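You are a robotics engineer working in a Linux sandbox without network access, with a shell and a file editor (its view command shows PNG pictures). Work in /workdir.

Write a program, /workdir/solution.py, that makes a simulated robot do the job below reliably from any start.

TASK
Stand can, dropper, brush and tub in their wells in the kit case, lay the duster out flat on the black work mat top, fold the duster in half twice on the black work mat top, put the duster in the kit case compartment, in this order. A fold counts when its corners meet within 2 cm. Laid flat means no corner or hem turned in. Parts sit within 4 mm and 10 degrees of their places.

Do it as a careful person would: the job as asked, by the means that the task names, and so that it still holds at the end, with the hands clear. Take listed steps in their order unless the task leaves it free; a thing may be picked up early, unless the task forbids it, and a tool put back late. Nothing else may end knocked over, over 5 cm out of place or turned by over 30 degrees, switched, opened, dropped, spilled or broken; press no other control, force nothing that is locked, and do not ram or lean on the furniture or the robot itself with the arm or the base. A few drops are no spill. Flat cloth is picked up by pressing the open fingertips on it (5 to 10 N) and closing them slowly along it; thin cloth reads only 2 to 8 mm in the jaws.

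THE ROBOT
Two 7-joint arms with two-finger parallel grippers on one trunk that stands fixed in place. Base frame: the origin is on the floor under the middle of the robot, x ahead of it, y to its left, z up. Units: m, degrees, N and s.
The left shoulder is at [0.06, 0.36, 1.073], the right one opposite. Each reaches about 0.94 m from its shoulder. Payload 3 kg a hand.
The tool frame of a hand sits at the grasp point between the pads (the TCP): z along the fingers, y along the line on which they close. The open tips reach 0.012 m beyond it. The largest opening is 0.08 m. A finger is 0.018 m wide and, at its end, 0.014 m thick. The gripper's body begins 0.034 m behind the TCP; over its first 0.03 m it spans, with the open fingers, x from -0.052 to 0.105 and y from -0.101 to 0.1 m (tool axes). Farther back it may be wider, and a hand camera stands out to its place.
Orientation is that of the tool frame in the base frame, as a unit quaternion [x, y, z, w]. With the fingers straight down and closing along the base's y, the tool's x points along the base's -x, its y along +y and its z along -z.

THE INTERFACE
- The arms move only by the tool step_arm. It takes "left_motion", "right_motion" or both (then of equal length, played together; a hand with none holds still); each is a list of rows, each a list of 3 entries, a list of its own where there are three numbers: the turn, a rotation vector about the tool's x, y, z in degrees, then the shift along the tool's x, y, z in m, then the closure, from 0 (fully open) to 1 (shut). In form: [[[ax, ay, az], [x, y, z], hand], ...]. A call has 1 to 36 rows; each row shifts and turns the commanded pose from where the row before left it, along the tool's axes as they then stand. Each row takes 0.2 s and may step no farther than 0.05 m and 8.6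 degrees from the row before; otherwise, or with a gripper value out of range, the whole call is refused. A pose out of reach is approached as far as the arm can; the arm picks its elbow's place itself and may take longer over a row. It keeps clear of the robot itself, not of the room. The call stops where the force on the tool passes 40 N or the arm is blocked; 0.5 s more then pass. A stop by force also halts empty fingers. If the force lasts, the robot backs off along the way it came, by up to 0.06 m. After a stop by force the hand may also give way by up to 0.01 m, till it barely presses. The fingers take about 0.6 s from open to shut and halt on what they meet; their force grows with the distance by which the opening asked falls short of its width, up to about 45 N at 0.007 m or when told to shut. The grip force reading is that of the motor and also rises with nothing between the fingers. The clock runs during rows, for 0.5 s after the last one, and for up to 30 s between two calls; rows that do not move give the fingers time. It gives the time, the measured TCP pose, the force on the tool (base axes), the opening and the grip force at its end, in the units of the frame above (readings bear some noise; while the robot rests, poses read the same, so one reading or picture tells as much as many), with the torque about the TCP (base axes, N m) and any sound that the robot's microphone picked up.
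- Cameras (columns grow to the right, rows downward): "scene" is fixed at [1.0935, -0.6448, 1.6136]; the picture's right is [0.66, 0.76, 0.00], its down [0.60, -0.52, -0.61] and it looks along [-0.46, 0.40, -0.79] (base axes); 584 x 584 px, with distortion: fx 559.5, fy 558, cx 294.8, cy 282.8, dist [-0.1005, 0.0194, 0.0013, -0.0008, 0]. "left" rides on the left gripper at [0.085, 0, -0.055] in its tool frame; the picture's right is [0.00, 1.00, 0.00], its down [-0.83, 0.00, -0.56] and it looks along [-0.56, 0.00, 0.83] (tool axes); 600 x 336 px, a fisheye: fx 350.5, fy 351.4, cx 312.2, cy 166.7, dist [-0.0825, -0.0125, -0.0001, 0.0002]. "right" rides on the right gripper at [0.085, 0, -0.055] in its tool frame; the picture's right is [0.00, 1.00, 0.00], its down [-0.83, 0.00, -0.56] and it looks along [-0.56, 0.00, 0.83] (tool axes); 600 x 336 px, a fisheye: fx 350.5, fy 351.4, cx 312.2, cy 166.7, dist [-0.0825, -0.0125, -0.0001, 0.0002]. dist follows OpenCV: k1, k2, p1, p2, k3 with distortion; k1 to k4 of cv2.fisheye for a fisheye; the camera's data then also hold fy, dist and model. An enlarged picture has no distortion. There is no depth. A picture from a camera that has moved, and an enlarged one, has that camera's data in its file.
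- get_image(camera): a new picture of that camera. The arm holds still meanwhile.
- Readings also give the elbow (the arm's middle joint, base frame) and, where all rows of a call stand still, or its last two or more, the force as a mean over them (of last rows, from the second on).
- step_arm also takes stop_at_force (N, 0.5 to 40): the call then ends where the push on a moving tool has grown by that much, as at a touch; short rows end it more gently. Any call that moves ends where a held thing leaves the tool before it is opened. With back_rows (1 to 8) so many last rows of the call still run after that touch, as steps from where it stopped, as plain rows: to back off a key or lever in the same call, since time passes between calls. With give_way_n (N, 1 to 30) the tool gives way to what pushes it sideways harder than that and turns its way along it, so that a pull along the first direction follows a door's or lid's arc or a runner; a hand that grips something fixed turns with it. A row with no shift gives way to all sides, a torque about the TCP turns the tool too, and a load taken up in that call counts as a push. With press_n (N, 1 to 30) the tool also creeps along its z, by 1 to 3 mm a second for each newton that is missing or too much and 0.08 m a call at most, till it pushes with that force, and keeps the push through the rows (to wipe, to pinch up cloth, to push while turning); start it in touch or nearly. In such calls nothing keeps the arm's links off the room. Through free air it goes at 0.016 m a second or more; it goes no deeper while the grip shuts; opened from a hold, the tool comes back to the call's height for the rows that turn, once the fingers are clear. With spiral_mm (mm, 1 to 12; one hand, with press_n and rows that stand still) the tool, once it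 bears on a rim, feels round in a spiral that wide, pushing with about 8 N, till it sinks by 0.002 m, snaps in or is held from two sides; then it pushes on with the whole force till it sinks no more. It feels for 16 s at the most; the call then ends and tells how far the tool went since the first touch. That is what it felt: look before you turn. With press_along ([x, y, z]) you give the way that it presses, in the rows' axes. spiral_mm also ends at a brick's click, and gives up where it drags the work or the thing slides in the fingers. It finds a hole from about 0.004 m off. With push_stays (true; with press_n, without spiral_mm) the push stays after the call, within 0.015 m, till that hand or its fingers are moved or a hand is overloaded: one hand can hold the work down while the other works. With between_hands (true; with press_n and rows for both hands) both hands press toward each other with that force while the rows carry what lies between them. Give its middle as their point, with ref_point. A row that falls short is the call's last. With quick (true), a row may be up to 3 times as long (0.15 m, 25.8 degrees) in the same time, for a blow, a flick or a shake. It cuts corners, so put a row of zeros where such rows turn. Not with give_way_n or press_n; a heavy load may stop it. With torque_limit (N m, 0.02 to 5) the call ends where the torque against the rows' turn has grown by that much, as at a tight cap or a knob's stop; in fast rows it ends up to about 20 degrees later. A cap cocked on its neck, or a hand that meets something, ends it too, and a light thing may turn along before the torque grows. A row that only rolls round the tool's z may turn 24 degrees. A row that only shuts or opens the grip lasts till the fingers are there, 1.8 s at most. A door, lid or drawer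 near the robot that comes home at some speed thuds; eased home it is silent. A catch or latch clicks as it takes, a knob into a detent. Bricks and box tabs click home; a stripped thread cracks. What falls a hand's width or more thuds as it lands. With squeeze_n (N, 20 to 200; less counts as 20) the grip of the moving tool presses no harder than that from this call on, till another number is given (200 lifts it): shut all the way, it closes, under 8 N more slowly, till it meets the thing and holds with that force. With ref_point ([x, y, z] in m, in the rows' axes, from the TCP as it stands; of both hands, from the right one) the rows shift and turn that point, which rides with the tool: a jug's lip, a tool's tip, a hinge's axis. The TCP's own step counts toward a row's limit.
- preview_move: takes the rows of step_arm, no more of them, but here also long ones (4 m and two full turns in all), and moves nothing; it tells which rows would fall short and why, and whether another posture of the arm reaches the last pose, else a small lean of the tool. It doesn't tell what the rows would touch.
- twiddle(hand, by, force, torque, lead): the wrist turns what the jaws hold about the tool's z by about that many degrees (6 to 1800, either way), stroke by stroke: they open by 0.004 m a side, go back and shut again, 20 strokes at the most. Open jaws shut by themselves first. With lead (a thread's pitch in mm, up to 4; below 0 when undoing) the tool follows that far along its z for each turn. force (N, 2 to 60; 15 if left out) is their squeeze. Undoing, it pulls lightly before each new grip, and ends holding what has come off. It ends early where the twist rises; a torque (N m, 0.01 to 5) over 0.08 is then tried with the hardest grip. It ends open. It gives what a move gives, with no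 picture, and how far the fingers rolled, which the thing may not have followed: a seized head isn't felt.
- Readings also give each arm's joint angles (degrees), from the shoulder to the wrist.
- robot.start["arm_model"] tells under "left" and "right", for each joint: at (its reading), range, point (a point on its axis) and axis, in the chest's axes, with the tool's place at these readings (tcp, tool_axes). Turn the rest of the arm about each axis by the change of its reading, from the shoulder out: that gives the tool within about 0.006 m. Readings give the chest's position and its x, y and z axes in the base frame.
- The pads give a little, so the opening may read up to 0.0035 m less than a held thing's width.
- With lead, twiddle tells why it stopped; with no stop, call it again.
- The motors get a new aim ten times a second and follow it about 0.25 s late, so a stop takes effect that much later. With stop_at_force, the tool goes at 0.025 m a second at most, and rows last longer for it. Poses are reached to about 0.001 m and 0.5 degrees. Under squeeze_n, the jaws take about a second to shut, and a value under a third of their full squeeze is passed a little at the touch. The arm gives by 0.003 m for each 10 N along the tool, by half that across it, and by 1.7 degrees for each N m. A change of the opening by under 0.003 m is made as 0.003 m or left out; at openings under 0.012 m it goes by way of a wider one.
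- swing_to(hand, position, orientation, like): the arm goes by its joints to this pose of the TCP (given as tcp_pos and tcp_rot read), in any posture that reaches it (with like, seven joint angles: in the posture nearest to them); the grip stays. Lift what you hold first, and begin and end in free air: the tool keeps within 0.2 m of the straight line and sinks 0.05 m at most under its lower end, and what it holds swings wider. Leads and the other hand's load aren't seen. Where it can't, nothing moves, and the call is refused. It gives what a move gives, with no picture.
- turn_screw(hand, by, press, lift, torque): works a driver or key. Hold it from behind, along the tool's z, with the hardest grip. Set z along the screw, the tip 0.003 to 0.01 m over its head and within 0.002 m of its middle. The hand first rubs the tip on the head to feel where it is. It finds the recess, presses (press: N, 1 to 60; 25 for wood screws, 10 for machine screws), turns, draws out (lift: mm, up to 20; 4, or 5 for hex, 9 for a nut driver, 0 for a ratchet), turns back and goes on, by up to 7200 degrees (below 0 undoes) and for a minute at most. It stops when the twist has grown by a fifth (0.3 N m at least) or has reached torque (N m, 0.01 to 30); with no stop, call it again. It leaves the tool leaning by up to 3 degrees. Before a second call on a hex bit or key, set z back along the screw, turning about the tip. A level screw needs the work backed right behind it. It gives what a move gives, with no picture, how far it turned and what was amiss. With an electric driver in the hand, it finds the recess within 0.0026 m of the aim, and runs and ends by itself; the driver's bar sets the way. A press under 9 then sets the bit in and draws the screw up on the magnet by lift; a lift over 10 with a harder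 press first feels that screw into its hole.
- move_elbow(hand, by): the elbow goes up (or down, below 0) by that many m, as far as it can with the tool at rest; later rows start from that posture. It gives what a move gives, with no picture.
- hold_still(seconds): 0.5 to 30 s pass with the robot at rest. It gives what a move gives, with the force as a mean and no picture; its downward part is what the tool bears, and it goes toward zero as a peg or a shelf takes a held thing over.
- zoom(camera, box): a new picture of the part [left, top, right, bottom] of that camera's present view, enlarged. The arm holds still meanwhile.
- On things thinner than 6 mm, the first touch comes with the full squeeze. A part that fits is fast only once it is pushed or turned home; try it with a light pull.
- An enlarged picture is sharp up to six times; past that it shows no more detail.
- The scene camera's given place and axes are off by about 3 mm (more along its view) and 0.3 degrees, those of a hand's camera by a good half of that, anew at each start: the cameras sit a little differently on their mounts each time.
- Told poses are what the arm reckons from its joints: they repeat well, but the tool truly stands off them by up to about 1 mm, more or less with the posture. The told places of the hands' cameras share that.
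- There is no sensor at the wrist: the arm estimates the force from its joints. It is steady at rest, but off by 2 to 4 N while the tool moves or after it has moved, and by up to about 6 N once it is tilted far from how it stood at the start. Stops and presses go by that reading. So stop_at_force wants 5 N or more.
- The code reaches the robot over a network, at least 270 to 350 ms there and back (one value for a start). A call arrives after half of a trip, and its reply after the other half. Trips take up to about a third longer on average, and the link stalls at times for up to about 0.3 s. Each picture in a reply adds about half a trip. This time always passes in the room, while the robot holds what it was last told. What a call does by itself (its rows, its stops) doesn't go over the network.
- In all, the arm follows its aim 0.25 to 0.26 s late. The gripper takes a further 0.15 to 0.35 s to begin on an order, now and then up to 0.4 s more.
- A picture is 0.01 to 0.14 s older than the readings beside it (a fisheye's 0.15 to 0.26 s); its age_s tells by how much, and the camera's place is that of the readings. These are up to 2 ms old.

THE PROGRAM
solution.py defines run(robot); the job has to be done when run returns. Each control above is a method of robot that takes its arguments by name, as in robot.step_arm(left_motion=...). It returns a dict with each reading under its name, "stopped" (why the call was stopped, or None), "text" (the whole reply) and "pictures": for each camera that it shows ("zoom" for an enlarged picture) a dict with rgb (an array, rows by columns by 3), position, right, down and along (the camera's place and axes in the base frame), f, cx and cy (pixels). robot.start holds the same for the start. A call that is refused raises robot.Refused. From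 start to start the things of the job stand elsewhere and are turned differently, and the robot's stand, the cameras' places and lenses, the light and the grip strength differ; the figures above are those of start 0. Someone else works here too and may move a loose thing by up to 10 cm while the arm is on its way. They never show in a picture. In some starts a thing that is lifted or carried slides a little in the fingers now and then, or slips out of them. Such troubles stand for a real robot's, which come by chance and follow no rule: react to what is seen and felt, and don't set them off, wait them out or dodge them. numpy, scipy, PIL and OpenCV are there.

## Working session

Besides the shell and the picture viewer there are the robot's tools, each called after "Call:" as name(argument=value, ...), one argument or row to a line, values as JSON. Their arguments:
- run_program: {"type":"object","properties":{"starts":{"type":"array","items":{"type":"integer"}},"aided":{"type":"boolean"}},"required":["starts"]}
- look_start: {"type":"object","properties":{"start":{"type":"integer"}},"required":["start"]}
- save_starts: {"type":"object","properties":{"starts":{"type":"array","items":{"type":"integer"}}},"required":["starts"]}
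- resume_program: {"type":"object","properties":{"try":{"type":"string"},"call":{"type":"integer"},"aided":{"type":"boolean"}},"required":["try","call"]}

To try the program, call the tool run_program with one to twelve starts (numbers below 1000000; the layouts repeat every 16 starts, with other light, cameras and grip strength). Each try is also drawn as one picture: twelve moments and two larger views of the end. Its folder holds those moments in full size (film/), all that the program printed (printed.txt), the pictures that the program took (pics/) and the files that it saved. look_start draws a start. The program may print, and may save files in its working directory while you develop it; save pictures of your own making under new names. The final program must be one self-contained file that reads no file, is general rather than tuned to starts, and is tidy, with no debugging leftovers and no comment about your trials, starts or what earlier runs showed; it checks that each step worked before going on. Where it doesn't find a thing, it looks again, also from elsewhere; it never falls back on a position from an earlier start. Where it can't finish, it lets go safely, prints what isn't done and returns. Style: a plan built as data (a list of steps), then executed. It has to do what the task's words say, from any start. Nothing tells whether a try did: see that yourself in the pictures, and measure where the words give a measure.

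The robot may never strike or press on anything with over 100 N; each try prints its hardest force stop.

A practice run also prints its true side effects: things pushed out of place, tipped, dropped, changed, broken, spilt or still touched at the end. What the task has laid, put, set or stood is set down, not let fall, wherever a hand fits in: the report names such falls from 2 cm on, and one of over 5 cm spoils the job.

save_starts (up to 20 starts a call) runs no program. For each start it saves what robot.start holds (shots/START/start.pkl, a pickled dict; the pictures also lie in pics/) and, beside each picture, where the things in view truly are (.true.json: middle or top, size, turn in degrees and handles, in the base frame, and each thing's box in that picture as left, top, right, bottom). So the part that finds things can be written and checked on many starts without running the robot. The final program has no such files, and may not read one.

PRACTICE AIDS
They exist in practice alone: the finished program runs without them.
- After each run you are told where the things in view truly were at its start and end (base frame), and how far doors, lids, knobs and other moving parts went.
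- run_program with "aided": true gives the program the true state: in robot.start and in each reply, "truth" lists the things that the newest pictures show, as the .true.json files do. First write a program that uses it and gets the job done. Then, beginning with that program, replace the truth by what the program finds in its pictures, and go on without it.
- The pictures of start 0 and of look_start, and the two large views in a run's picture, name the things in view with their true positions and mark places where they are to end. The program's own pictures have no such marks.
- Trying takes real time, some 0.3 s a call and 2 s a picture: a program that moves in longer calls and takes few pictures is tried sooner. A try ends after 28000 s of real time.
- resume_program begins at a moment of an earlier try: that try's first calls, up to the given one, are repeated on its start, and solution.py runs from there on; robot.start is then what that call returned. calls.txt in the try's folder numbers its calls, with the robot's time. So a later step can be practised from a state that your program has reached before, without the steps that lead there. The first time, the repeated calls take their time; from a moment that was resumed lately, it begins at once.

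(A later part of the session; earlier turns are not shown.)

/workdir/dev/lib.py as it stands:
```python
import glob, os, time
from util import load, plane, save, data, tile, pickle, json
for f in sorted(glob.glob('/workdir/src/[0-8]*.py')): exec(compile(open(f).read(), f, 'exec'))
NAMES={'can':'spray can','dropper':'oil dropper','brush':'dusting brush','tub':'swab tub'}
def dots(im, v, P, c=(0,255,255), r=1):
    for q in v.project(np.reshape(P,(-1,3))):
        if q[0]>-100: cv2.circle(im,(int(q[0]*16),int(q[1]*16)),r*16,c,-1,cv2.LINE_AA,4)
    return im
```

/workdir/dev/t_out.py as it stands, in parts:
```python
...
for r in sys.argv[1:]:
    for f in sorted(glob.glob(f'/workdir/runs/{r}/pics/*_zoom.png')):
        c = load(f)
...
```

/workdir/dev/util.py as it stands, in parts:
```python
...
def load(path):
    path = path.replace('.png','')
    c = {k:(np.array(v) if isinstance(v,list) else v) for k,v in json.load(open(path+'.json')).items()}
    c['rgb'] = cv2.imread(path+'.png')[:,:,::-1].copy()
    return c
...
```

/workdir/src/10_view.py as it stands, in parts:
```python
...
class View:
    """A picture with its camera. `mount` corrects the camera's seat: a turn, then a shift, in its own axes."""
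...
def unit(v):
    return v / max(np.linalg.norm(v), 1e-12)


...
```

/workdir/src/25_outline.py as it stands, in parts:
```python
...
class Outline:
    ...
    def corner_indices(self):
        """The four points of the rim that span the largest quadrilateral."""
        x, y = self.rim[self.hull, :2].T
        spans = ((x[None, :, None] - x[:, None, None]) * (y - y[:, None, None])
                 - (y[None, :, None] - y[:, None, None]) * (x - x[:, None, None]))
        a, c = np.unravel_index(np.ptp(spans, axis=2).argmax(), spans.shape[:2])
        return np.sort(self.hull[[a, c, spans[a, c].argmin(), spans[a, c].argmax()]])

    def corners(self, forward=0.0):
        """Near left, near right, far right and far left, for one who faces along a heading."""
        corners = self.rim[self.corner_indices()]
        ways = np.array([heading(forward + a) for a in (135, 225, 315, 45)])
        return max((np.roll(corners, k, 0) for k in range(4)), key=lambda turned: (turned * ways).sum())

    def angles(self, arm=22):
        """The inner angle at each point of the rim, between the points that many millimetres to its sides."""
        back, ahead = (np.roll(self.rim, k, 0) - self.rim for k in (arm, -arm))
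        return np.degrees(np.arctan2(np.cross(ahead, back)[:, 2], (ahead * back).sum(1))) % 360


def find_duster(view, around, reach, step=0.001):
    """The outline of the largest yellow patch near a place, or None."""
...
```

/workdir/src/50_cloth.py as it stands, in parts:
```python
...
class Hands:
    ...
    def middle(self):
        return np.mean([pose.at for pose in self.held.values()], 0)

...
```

```bash
cd /workdir && cat dev/xlib.py dev/x_w2.py; nproc
```

```text
LAYOUT = {677:0,773:1,912:2,933:3,896:4,881:5,936:6,898:7,843:8,809:9,740:10,803:11,794:12,882:13,806:14,836:15}
def layout():
    x = round(TRUTH['spray can']['centre'][0]*1000)
    return LAYOUT[min(LAYOUT, key=lambda k: abs(k-x))]
def dus(tag=''):
    t = TRUTH['duster']; log('   DUSTER', tag, t['own_corners'], 'open', t['lies_open'], 'top', t['top_z'], {k: v for k, v in t.items() if k not in ('own_corners', 'lies_open', 'top_z', 'name', 'corners', 'centre')} or '')
    return np.array(t['own_corners'])
def snap(b, tag, cams=('left', 'right'), P=None, r=0.2):
    for c in cams:
        if c == 'scene': b.eyes.zoom('scene', np.r_[b.mat.origin, 0.76] if P is None else P, r)
        else: b.eyes.look(c)
    return dus(tag)
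def P3(*v): return np.array(v, float)
def still(arms, poses, rows, **kw):
    """poses: {hand: [Pose...]} played one row each"""
    return arms.play(poses, step=0.05, **kw)
def pinch(arms, hands, force=7, shift=None):
    ways = {}
    n = max(int((arms.pose[h].opening - 0.008) / 0.0045) for h in hands)
    for h in hands:
        p = arms.pose[h]; m = int((p.opening - 0.008) / 0.0045)
        ws = [p.opening]*(4 + n - m) + list(np.linspace(p.opening, 0.008, m + 1)[1:]) + [0, 0]
        ways[h] = [p.opened(w).shifted(np.zeros(3) if shift is None else shift[h] * (p.opening - w) / 2) for w in ws]
    return arms.play(ways, press_n=force)
def up(arms, z, **kw): arms.play({h: [p.raised_to(z)] for h, p in arms.pose.items()}, **kw)
def drag(b, C, D, z=0.7535):
    ways = {}
    for h, c, d, s in (('left', C[0], D[0], -1), ('right', C[1], D[1], 1)):
        p = Pose(np.r_[c[:2] + [0.006, s*0.012], z], s*90, (0,0), 0.0)
        ways[h] = [p.raised_to(0.80), p.raised_to(0.77), p.raised_to(0.76), p, p] + [p.shifted(np.r_[d[:2], 0]*k/5) for k in range(1, 6)] + [p.shifted(np.r_[d[:2], 0])]
    b.arms.play(ways)
    up(b.arms, 0.85)
def square(b, C, extra=0.003):
    mid = (C[2][1] + C[3][1]) / 2
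    return [P3(min(C[3][0] - 0.266 - extra, C[0][0]), mid + 0.134, 0) - C[0], P3(min(C[2][0] - 0.266 - extra, C[1][0]), mid - 0.134, 0) - C[1]]
def corner_grips(C, d, gap, lap, lean=0, side=0.010):
    a = np.radians(d); G = {}
    for h, c, s in (('left', C[0], -1), ('right', C[1], 1)):
        inward = P3(np.cos(a), s*np.sin(a), 0)
        sd = {0: P3(0, s*side, 0), 90: P3(side, 0, 0), 45: P3(0,0,0)}[d]
        G[h] = Pose(np.r_[c[:2], 0.7575] + sd + inward*(lap+gap/2), {0: s*90, 45: -s*45, 90: 0}[d], lean*inward[:2], gap)
    return G
def fresh(b):
    M = np.array(TRUTH['black work mat top']['top'][:2]); b.mat = Frame(M, 0); b.case = Frame(M + [0.069, -0.372], 0)
F0 = [559.5, 512.4, 515.4, 471.2, 498.4, 717.9, 553.0, 416.1, 553.6, 522.0, 675.0, 435.9, 475.6, 443.7, 708.1, 487.0]
def group(robot):
    return int(abs(robot.start['pictures']['scene']['f'] - F0[layout()]) > 0.01)
def dish_to_mat(b, near=0.07, away=False):
    arms = b.arms; C = np.array(TRUTH['duster']['own_corners']); M = TRUTH['black work mat top']['top']
    L = Pose(np.r_[C[0][:2] + [0.008, -0.018], 0.764], -90, (0, 12), 0.026)
    R = Pose(np.r_[C[1][:2] + [0.034, 0.016], 0.762], 90, (0, 12), 0.035)
    arms.move({'left': [L.raised_to(0.95)], 'right': [R.raised_to(0.95).shifted([0,-0.03,0])]}, step=0.048)
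    b.eyes.look('left'); C = dus('dish')
    L = replace(L, at=np.r_[C[0][:2] + [0.008, -0.018], 0.764]); R = replace(R, at=np.r_[C[1][:2] + [0.035, 0.016], 0.762])
    arms.move({'left': [L.raised_to(0.88), L.raised_to(0.784)], 'right': [R.raised_to(0.88).shifted([0,-0.02,0]), R.raised_to(0.782)]})
    arms.play({'left': [L], 'right': [R]}, step=0.01, stop_at_force=6)
    pinch(arms, ['left', 'right'])
    x0, yl = M[0]-0.168, M[1]+0.116; yr = yl-0.232
    def pair(x, z, pitch, w=0.0, dy=0): return Pose(P3(x0+x, yl+dy, z), -90, (pitch, 0), w), Pose(P3(x0+x, yr+dy, z), 90, (pitch, 0), w)
    def go(pairs, **kw): return arms.move({'left': [p[0] for p in pairs], 'right': [p[1] for p in pairs]}, **kw)
    l, r = arms.pose['left'], arms.pose['right']
    go([(l.shifted([0.01,0,0.06]), r.shifted([0.01,0,0.06]))], step=0.02)
    if away:
        go([(Pose(P3(0.62, l.at[1]-0.03, 1.02), -90), Pose(P3(0.62, l.at[1]-0.23, 1.02), 90)), pair(0.01, 1.03, 0)], step=0.035)
        go([pair(0.02,0.995,0), pair(0.11,0.91,10), pair(0.19,0.845,25), pair(0.25,0.795,30)], step=0.025)
        arms.play({h: [p.opened(0.04), p.opened(0.04), p.opened(0.04).shifted([0.0,0,0.08])] for h, p in arms.pose.items()})
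        return top(b, 'released')
    go([(Pose(P3(0.62, l.at[1]-0.03, 1.0), -90), Pose(P3(0.62, l.at[1]-0.23, 1.0), 90)), pair(0.29, 1.03, 35)], step=0.035)
    go([pair(0.29,0.985,35), pair(0.21,0.90,20), pair(0.135,0.84,0), pair(near-0.005,0.79,-15)], step=0.025)
    go([pair(near-0.01,0.775,-15), pair(near,0.762,0)], step=0.01)
    arms.play({h: [p.opened(0.03).shifted([-0.01,0,0])] for h, p in arms.pose.items()}, step=0.003)
    up(arms, 0.85)
    return snap(b, 'released', ('right',))

def parts(b):
    try:
        b.get_bearings()
        for p in PARTS:
            log('=====', p.name)
            b.stand_part(p)
    except Exception as e:
        log(traceback.format_exc()); print('FAIL', repr(e))
        raise
    log('===== cloth')
    b.travel('right', b.arms.pose['right'].raised_to(0.95))
def grab(b, G, inward, force=7):
    b.arms.play({h: [g.raised_to(max(0.84, b.arms.pose[h].at[2])), g.raised_to(0.80), g.raised_to(g.at[2] + 0.012), g] for h, g in G.items()})
    pinch(b.arms, list(G), force, inward)
    return {h: b.arms.pose[h] for h in G}
def near_corners(b, C, gap, lap):
    inward = {'left': heading(-45), 'right': heading(45)}
    G = {h: Pose(np.r_[c[:2], 0.7575] + inward[h]*(lap+gap/2), y, (0,0), gap) for h, c, y in (('left', C[0], -135), ('right', C[1], 135))}
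    return grab(b, G, inward)
def release(b, outward, w, sweep):
    ways = {}
    for h, o in outward.items():
        p = b.arms.pose[h]
        ways[h] = [p.opened(w*k/4).shifted(o*w*k/8) for k in (1,2,3,4)]
        p = ways[h][-1]
        ways[h] += [p] + [p.shifted(o*sweep*k/4) for k in (1,2,3,4)] + [p.shifted(o*sweep + UP*0.025), p.shifted(o*sweep + UP*0.1)]
    b.arms.play(ways)
FS = {4: 498.4, 8: 553.6, 20: 517.8, 24: 476.8, 36: 520.2, 40: 489.1, 52: 513.9, 56: 558.2}
def which(robot): return min(FS, key=lambda s: abs(FS[s] - robot.start['pictures']['scene']['f']))
def grab2(b, make, tries=3):
    """make(C, k) -> ({hand: pose}, {hand: inward}); retries the hands that come up empty"""
    arms = b.arms; todo = None
    for k in range(tries):
        G, inward = make(by_place(np.array(TRUTH['duster']['own_corners'])), k)
        todo = list(G) if todo is None else todo
        arms.play({h: [G[h].raised_to(max(0.80, min(0.93, arms.pose[h].at[2]))), G[h].raised_to(0.80), G[h].raised_to(G[h].at[2] + 0.012), G[h]] for h in todo})
        pinch(arms, todo, 7, inward)
        todo = [h for h in todo if arms.width(h) < 0.0008]
        if not todo: return {h: arms.pose[h] for h in G}
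        print('empty', todo, k)
        arms.play({h: [arms.pose[h].raised_to(0.80)] for h in todo}); snap(b, 'empty', todo)
    raise Trouble('pinch')

def top(b, tag, P=None):
    P = np.r_[b.mat.origin, MAT_Z] if P is None else P
    arms = b.arms; R = looking_at(P - [0.04,0,0], 0.5, 0)
    arms.play({'left': [arms.pose['left'].raised_to(max(0.9, arms.pose['left'].at[2])), Pose(P3(0.55, 0.2, 0.98), -90, opening=0.03)], 'right': [arms.pose['right'].raised_to(max(0.9, arms.pose['right'].at[2])), R]}, step=0.048)
    b.eyes.zoom('right', P, 0.2)
    C = dus(tag); log('   sides', np.linalg.norm(C - np.roll(C, -1, 0), axis=1))
    return C
def by_place(C):
    """corners ordered near-left, near-right, far-right, far-left"""
    return np.array([C[np.argmax(C[:, :2] @ d)] for d in ((-1,1), (-1,-1), (1,-1), (1,1))])
def reachable(hand, pose, margin=0.012):
    """lean the fingers away from the shoulder, about their tips, till the pose is in reach"""
    tip = pose.at + 0.012*pose.pointing; away = unit((tip - SHOULDERS[hand])[:2])
    for extra in range(0, 80, 2):
        p = replace(pose, lean=np.add(pose.lean, extra*away)); p = replace(p, at=tip - 0.012*p.pointing)
        if reach_left(hand, p) >= margin: break
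    return p

def wg(b, hs): return '/'.join(f"{b.arms.width(h)*1e3:.1f}@{b.arms.reply[h+'_gripper_force']:.0f}" for h in hs)
def watch(D):
    H = D.hands; pinch0 = H.pinch; D.notes = []
    def pinch(nips, *a, **k):
        try: pinch0(nips, *a, **k)
        finally: D.notes.append(wg(D.bench, nips))
    H.pinch = pinch
def say(D, *a): print(*a, *D.notes); D.notes.clear()
def mm(v): return str((np.array(v)*1000).round().astype(int).tolist()).replace(' ', '')
def maxd(C): return round(max(np.linalg.norm(p-q) for p in C for q in C)*1000)
import os
RNG = np.random.default_rng(int.from_bytes(os.urandom(4), 'little'))
import json
def rec(**k): log('REC', json.dumps(k, default=lambda v: np.round(v, 5).tolist()))
def probe(b, D):
    H = D.hands; hang0, rel0 = H.hang, H.release; D.stage = ''; D.order = [0,1,2,3]
    def note(tag, cams):
        for c in cams: b.eyes.look(c)
        rec(stage=D.stage, tag=tag, C=dus(tag)[D.order], **{h: b.arms.pose[h].at for h in SHOULDERS}, w=[b.arms.width(h) for h in SHOULDERS], open=TRUTH['duster']['lies_open'])
    def hang(length):
        if D.stage == 'f2':
            s = H.middle(); H.carry([H.placed(s, s[2] + 0.04)]); note('lift', ('right',))
        z = hang0(length)
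        if D.stage == 'f2': note('hang', ('right',))
        return z
    def release(*a, **k):
        if D.stage in ('f2', 'st'): note('laid', ('right',))
        return rel0(*a, **k)
    H.hang, H.release, D.note = hang, release, note
def chain(b, D, stow=True):
    o = find_duster(View(b.eyes.first['scene']), np.array([0.8,-0.2,0]), 0.7, 0.003)
    log('===== dish'); D.look(o.middle); dus('dish'); D.lift_from_dish(); D.lay_away()
    for k in range(4):
        log('===== pass 2'); D.look(); dus('away')
        try: D.lay_toward(); break
        except Trouble as e:
            log('TROUBLE', e); say(D, 'retry', str(e)[-40:])
            if max(b.arms.pose[h].at[2] for h in D.hands.held) > 0.8: raise
            D.hands.smooth_out({'left': heading(180), 'right': heading(180)}); K['lap'] += 0.004
    def sides(C): return mm(np.linalg.norm((C-np.roll(C,-1,0))[:, :2],axis=1))
    o = D.look(); own = dus('flat'); C = by_place(own); D.order = order = [int(np.argmin(np.linalg.norm(own-c, axis=1))) for c in C]
    say(D, 'flat', sides(C), sides(o.corners()))
    D.pull_taut(); o = D.look(); C = dus('taut')[order]
    say(D, 'taut', round(o.share, 3), sides(C), mm(C[0][:2]-b.mat.origin), mm(C[2][:2]-b.mat.origin)); D.stage = 'f0'; rec(stage='f0', tag='done', C=C, Q=o.corners())
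    u, v = -heading(FOLD_HEADING), heading(FOLD_HEADING-90)
    log('===== fold 1'); D.stage = 'f1'; D.fold_once(); o = D.look(); C = dus('fold1')[order]; F = np.array([u, v]).T; rec(stage='f1', tag='done', C=C, Q=o.corners(FOLD_HEADING+180))
    say(D, 'f1', mm((C[3]-C[0])@F), mm((C[2]-C[1])@F), round(o.share, 3))
    log('===== fold 2'); D.stage = 'f2'; D.fold_again(); o = D.look(); C = dus('fold2')[order]; rec(stage='f2', tag='done', C=C, Q=o.corners())
    say(D, 'f2', mm((C-C.mean(0))@F), maxd(C), round(o.share, 3))
    if not stow: return
    log('===== stow'); D.stage = 'st'; D.stow(); o = D.look(b.case.to_base(-0.1, 0, MAT_Z)); C = dus('end')[order]; F = np.array([heading(0), heading(90)]).T
    say(D, 'end', mm((C-C.mean(0))@F), maxd(C), round(o.share, 3), TRUTH['duster']['top_z'])
def run(robot):
    b = Bench(Spy(robot)); D = Duster(b); watch(D); probe(b, D); fresh(b)
    try:
        K.update(f2=int(RNG.choice([7, 11])), sweep2=float(RNG.choice([0, 0.02])), **[dict(), dict(lean2=(25, 17), half=(0.058, 0.046))][RNG.integers(2)])
        print({k: K[k] for k in ('f2', 'sweep2', 'lean2')})
        b.travel('right', PARKED['right'])
        if 'MOCK' not in globals():
            # no case work here: draw the stack over the mat only
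            def stow():
                rim = D.outline.rim; c = D.outline.corners(FOLD_HEADING-90); out = heading(bearing(c[0]-c[1])+90); m = D.outline.middle
                edge = m + out*((rim-m)@out)[np.abs(np.cross(rim-m, out)[:, 2]) < 0.012].max()
                D.hands.pinch({'right': nip('right', edge - out*(K['lap3']+K['g3']/2), bearing(out), -30, K['g3'], -K['lean3']*out[:2], TOUCH_Z+0.002)}, {'right': out})
                s = D.hands.middle(); D.hands.carry([D.hands.placed(s+0.02*out, 0.775), D.hands.placed(s+0.015*out+[-0.02,0,0], 0.80), D.hands.placed(s+0.03*out+[-0.04,0,0], 0.763)], step=0.014); D.hands.release(opening=0.022)
            D.stow = stow; look = D.look; D.look = lambda around=None: look(around if D.stage != 'st' else None)
        chain(b, D)
    except Exception as e:
        log(traceback.format_exc()); say(D, 'FAIL', repr(e)[:150])
2
```

```bash
cd /workdir && ls runs | tail -30 | tr '\n' ' '; for d in runs/035_start*; do echo $d $(ls $d/pics/*zoom*.png | tail -3 | xargs -n1 basename); done; grep -h '"done"' runs/035_start*/log.txt | cut -c1-60 | head -20; cat dev/mont.py; cat dev/util.py
```

```text
032_start4 032_start40 032_start52 032_start56 032_start8 033_start20 033_start24 033_start36 033_start4 033_start40 033_start8 034_start20 034_start24 034_start36 034_start4 034_start40 034_start8 035_start20 035_start24 035_start36 035_start4 035_start40 035_start8 036_start20 036_start24 036_start36 036_start4 036_start40 036_start8 037_start1 runs/035_start20 090_zoom.png 097_zoom.png 127_zoom.png
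runs/035_start24 047_zoom.png 060_zoom.png 093_zoom.png
runs/035_start36 045_zoom.png 058_zoom.png 091_zoom.png
runs/035_start4 096_zoom.png 103_zoom.png 133_zoom.png
runs/035_start40 089_zoom.png 096_zoom.png 126_zoom.png
runs/035_start8 069_zoom.png 076_zoom.png 107_zoom.png
REC {"stage": "f1", "tag": "done", "C": [[0.804, -0.039, 0.7
REC {"stage": "f2", "tag": "done", "C": [[0.787, -0.177, 0.7
REC {"stage": "f1", "tag": "done", "C": [[0.789, -0.024, 0.7
REC {"stage": "f2", "tag": "done", "C": [[0.78, -0.157, 0.74
REC {"stage": "f1", "tag": "done", "C": [[0.797, -0.031, 0.7
REC {"stage": "f2", "tag": "done", "C": [[0.782, -0.155, 0.7
REC {"stage": "f1", "tag": "done", "C": [[0.795, -0.031, 0.7
REC {"stage": "f2", "tag": "done", "C": [[0.782, -0.163, 0.7
REC {"stage": "f1", "tag": "done", "C": [[0.793, -0.031, 0.7
REC {"stage": "f2", "tag": "done", "C": [[0.776, -0.162, 0.7
REC {"stage": "f1", "tag": "done", "C": [[0.807, -0.049, 0.7
REC {"stage": "f2", "tag": "done", "C": [[0.784, -0.183, 0.7
import sys
from PIL import Image, ImageDraw
import os
out, cols, size = sys.argv[1], int(sys.argv[2]), int(sys.argv[3])
fs = sys.argv[4:]
ims=[Image.open(f).convert('RGB') for f in fs]
ims=[i.resize((size, int(size*i.height/i.width)), Image.LANCZOS) for i in ims]
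h=max(i.height for i in ims)
m=Image.new('RGB',(cols*size,h*((len(ims)+cols-1)//cols)))
for k,i in enumerate(ims):
    ImageDraw.Draw(i).text((3,3),os.path.basename(fs[k])[:-4],fill=(255,0,255))
    m.paste(i,((k%cols)*size,(k//cols)*h))
m.save(out)
import json, numpy as np, cv2, sys
sys.path.insert(0,'/workdir/dev')
from base import project
def load(path):
    path = path.replace('.png','')
    c = {k:(np.array(v) if isinstance(v,list) else v) for k,v in json.load(open(path+'.json')).items()}
    c['rgb'] = cv2.imread(path+'.png')[:,:,::-1].copy()
    return c
def plane(cam, o, u, v, nu, nv, px, grid=0.01):
    U,V = np.meshgrid(np.arange(nu)*px, np.arange(nv)*px)
    P = np.array(o)+U[...,None]*np.array(u)+V[...,None]*np.array(v)
    q = project(cam,P.reshape(-1,3)).reshape(nv,nu,2).astype(np.float32)
    im = cv2.remap(cam['rgb'],q[...,0],q[...,1],cv2.INTER_LINEAR)
    if grid:
        s=int(round(grid/px)); im[::s,::3]=(255,0,255); im[::3,::s]=(255,0,255)
    return im
def save(p,im): cv2.imwrite(p,np.ascontiguousarray(im[:,:,::-1]))
import pickle
def data(run):
    T, log = pickle.load(open(f'/workdir/runs/{run}/data.pkl','rb'))
    for e in log:
        for k in ('cam','zoom'):
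            if k in e: e[k]['rgb'] = cv2.imdecode(e[k].pop('png'), 1)
    return T, log
def tile(ims, cols, w):
    ims=[cv2.resize(i,(w,int(w*i.shape[0]/i.shape[1])),interpolation=cv2.INTER_AREA) for i in ims]
    rows=[]
    for k in range(0,len(ims),cols):
        r=ims[k:k+cols]; h=max(i.shape[0] for i in r); m=np.zeros((h,w*cols,3),np.uint8)
        for j,i in enumerate(r): m[:i.shape[0],j*w:(j+1)*w]=i
        rows.append(m)
    return np.vstack(rows)
```

```bash
cd /workdir && python3 dev/mont.py /tmp/m.png 3 500 runs/035_start20/pics/{097,127}_zoom.png runs/035_start24/pics/093_zoom.png runs/035_start36/pics/091_zoom.png runs/035_start4/pics/133_zoom.png runs/035_start8/pics/107_zoom.png; for s in 20 24 36 4 8; do tail -1 runs/035_start$s/printed.txt; done; python3 -c "
from PIL import Image; print(Image.open('runs/035_start20/pics/127_zoom.png').size)"
```

```text
  done [[4,5],[4,-1],[8,-23],[-15,19]] 48 0.257
  done [[-6,5],[-3,-1],[1,-7],[8,3]] 14 0.26
  done [[-13,7],[3,-1],[5,-6],[4,0]] 22 0.249
  done [[-2,2],[-2,-1],[2,-4],[2,3]] 8 0.247
  done [[12,6],[11,3],[-5,-31],[-18,22]] 54 0.282
(600, 600)
```

View /tmp/m.png

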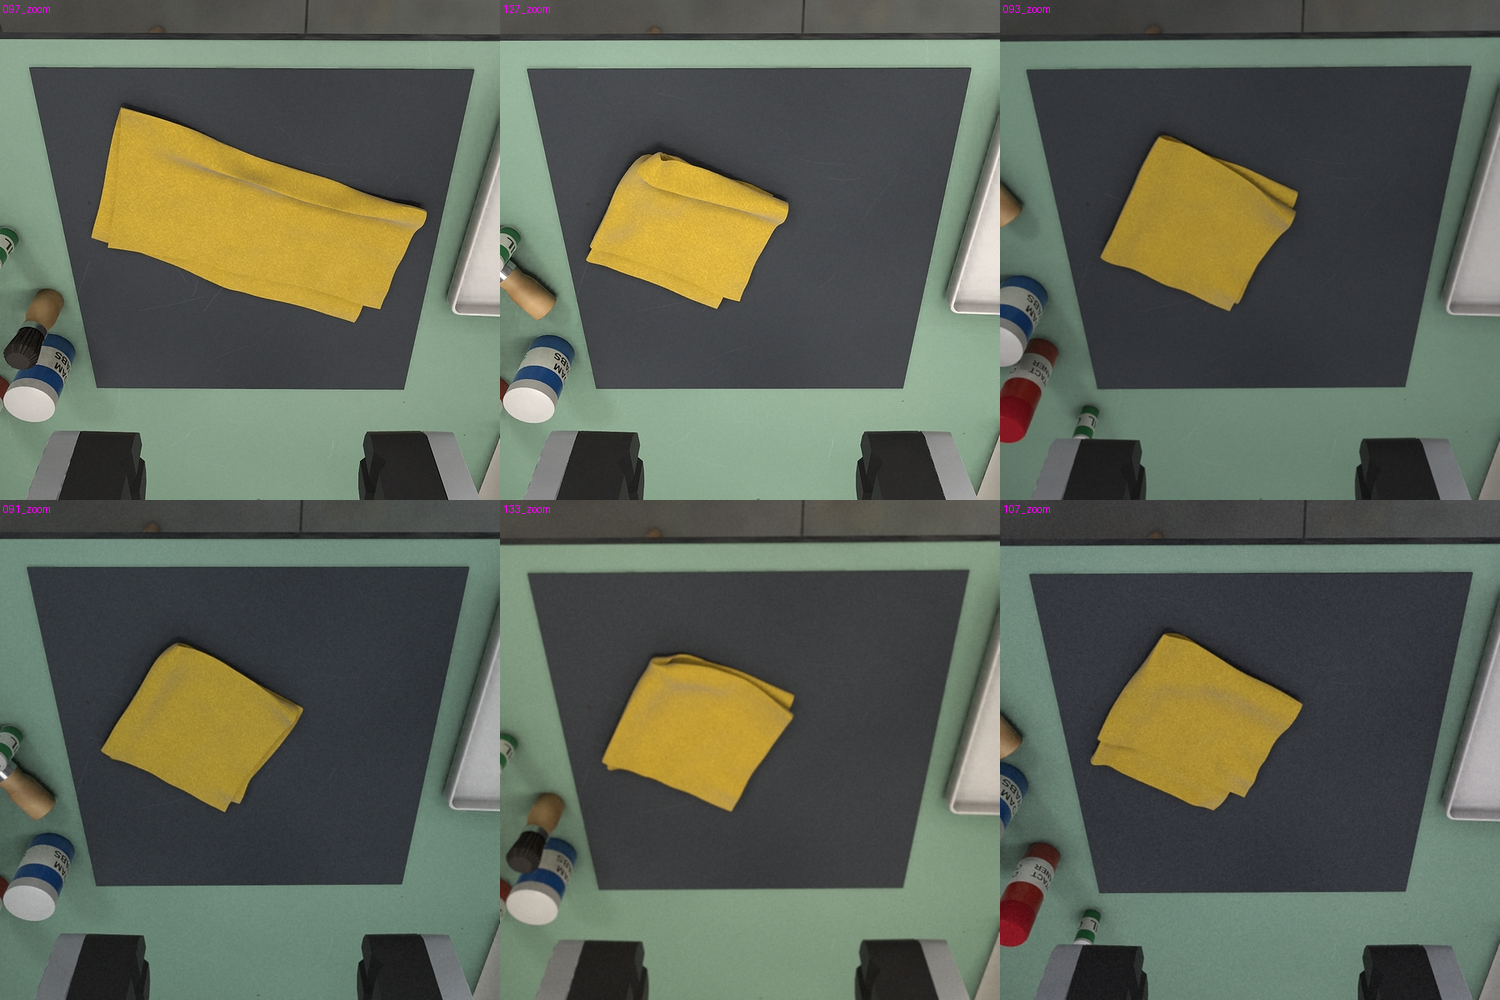

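```bash
cd /workdir && cat > dev/t_chk.py <<'E'
import sys,re; sys.path.insert(0,'/workdir/dev')
from lib import *
def dev(o):
    I=o.corner_indices(); n=len(o.rim); out=[]
    for a,b in zip(I,np.roll(I,-1)):
        P=o.rim[np.arange(a,b+(n if b<a else 0))%n]; d=np.cross(unit(o.rim[b]-o.rim[a]),P-o.rim[a])[:,2]; out.append((d.max(),-d.min()))
    return np.array(out).max(0)
rows=[]
for d in sorted(glob.glob('/workdir/runs/03[3-6]_start*')):
    for f in sorted(glob.glob(d+'/pics/*_zoom.png')):
        v=View(load(f)); o=find_duster(v,np.array([0.73,-0.145,0]),0.24)
        if o is None or o.middle[1]>0.02: continue
        c=o.corners(); s=np.linalg.norm(c-np.roll(c,-1,0),axis=1)
        rows.append((round(o.share,3),f[14:-9].replace('_start','/').replace('/pics',''),(np.sort(s)*1e3).round().astype(int),o.angles()[o.corner_indices()].max().round(),(dev(o)*1e3).round()))
pickle.dump(rows,open('/tmp/rows.pkl','wb'))
for lo,hi in ((0,.35),(.35,.6),(.6,.93),(.93,.975),(.975,1.1)):
    R=[r for r in rows if lo<=r[0]<hi]; print(lo,hi,len(R))
    if not R: continue
    A=np.array([[r[0],*r[2],r[3],*r[4]] for r in R]); np.set_printoptions(suppress=True,linewidth=150)
    print(np.percentile(A,[0,10,50,90,100],axis=0).round(3))
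E
python3 dev/t_chk.py
```

```text
0 0.35 22
[[  0.246 112.    120.    123.    131.    106.      1.      5.   ]
 [  0.248 115.2   123.1   128.1   134.1   111.5     1.      8.   ]
 [  0.259 120.    128.    133.    142.    122.5     3.     14.5  ]
 [  0.285 124.    131.9   135.9   151.8   137.9     6.9    25.6  ]
 [  0.306 127.    133.    139.    184.    142.      9.     46.   ]]
0.35 0.6 38
[[  0.481 123.    127.    248.    262.    100.      2.      6.   ]
 [  0.49  125.    128.    257.    265.7   101.      2.7     6.   ]
 [  0.498 127.    129.5   265.    270.    105.5     3.      7.   ]
 [  0.511 129.3   134.3   267.    272.    120.      5.     16.3  ]
 [  0.547 136.    141.    268.    272.    132.     14.     17.   ]]
0.6 0.93 24
[[  0.743 178.    218.    256.    262.     92.      4.     10.   ]
 [  0.764 188.6   220.    258.    262.     93.      4.3    11.   ]
 [  0.783 195.5   223.    261.    264.     96.      6.     11.   ]
 [  0.795 199.    229.    263.    265.    101.      9.     13.7  ]
 [  0.805 206.    234.    264.    267.    106.     13.     15.   ]]
0.93 0.975 13
[[  0.942 254.    255.    263.    264.     91.      5.      7.   ]
 [  0.946 256.    257.    263.    265.2    93.2     5.2     8.2  ]
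 [  0.962 260.    263.    264.    267.     96.     11.      9.   ]
 [  0.973 261.8   264.8   265.8   269.     98.8    13.     10.   ]
 [  0.974 262.    265.    266.    269.     99.     15.     13.   ]]
0.975 1.1 35
[[  0.975 254.    261.    263.    266.     93.      5.      8.   ]
 [  0.98  259.    262.    266.    267.     94.      5.      9.   ]
 [  0.989 262.    264.    267.    268.     96.      6.     10.   ]
 [  0.997 263.6   266.    268.    270.     99.      6.6    10.   ]
 [  0.998 264.    266.    269.    270.     99.     11.     12.   ]]
```

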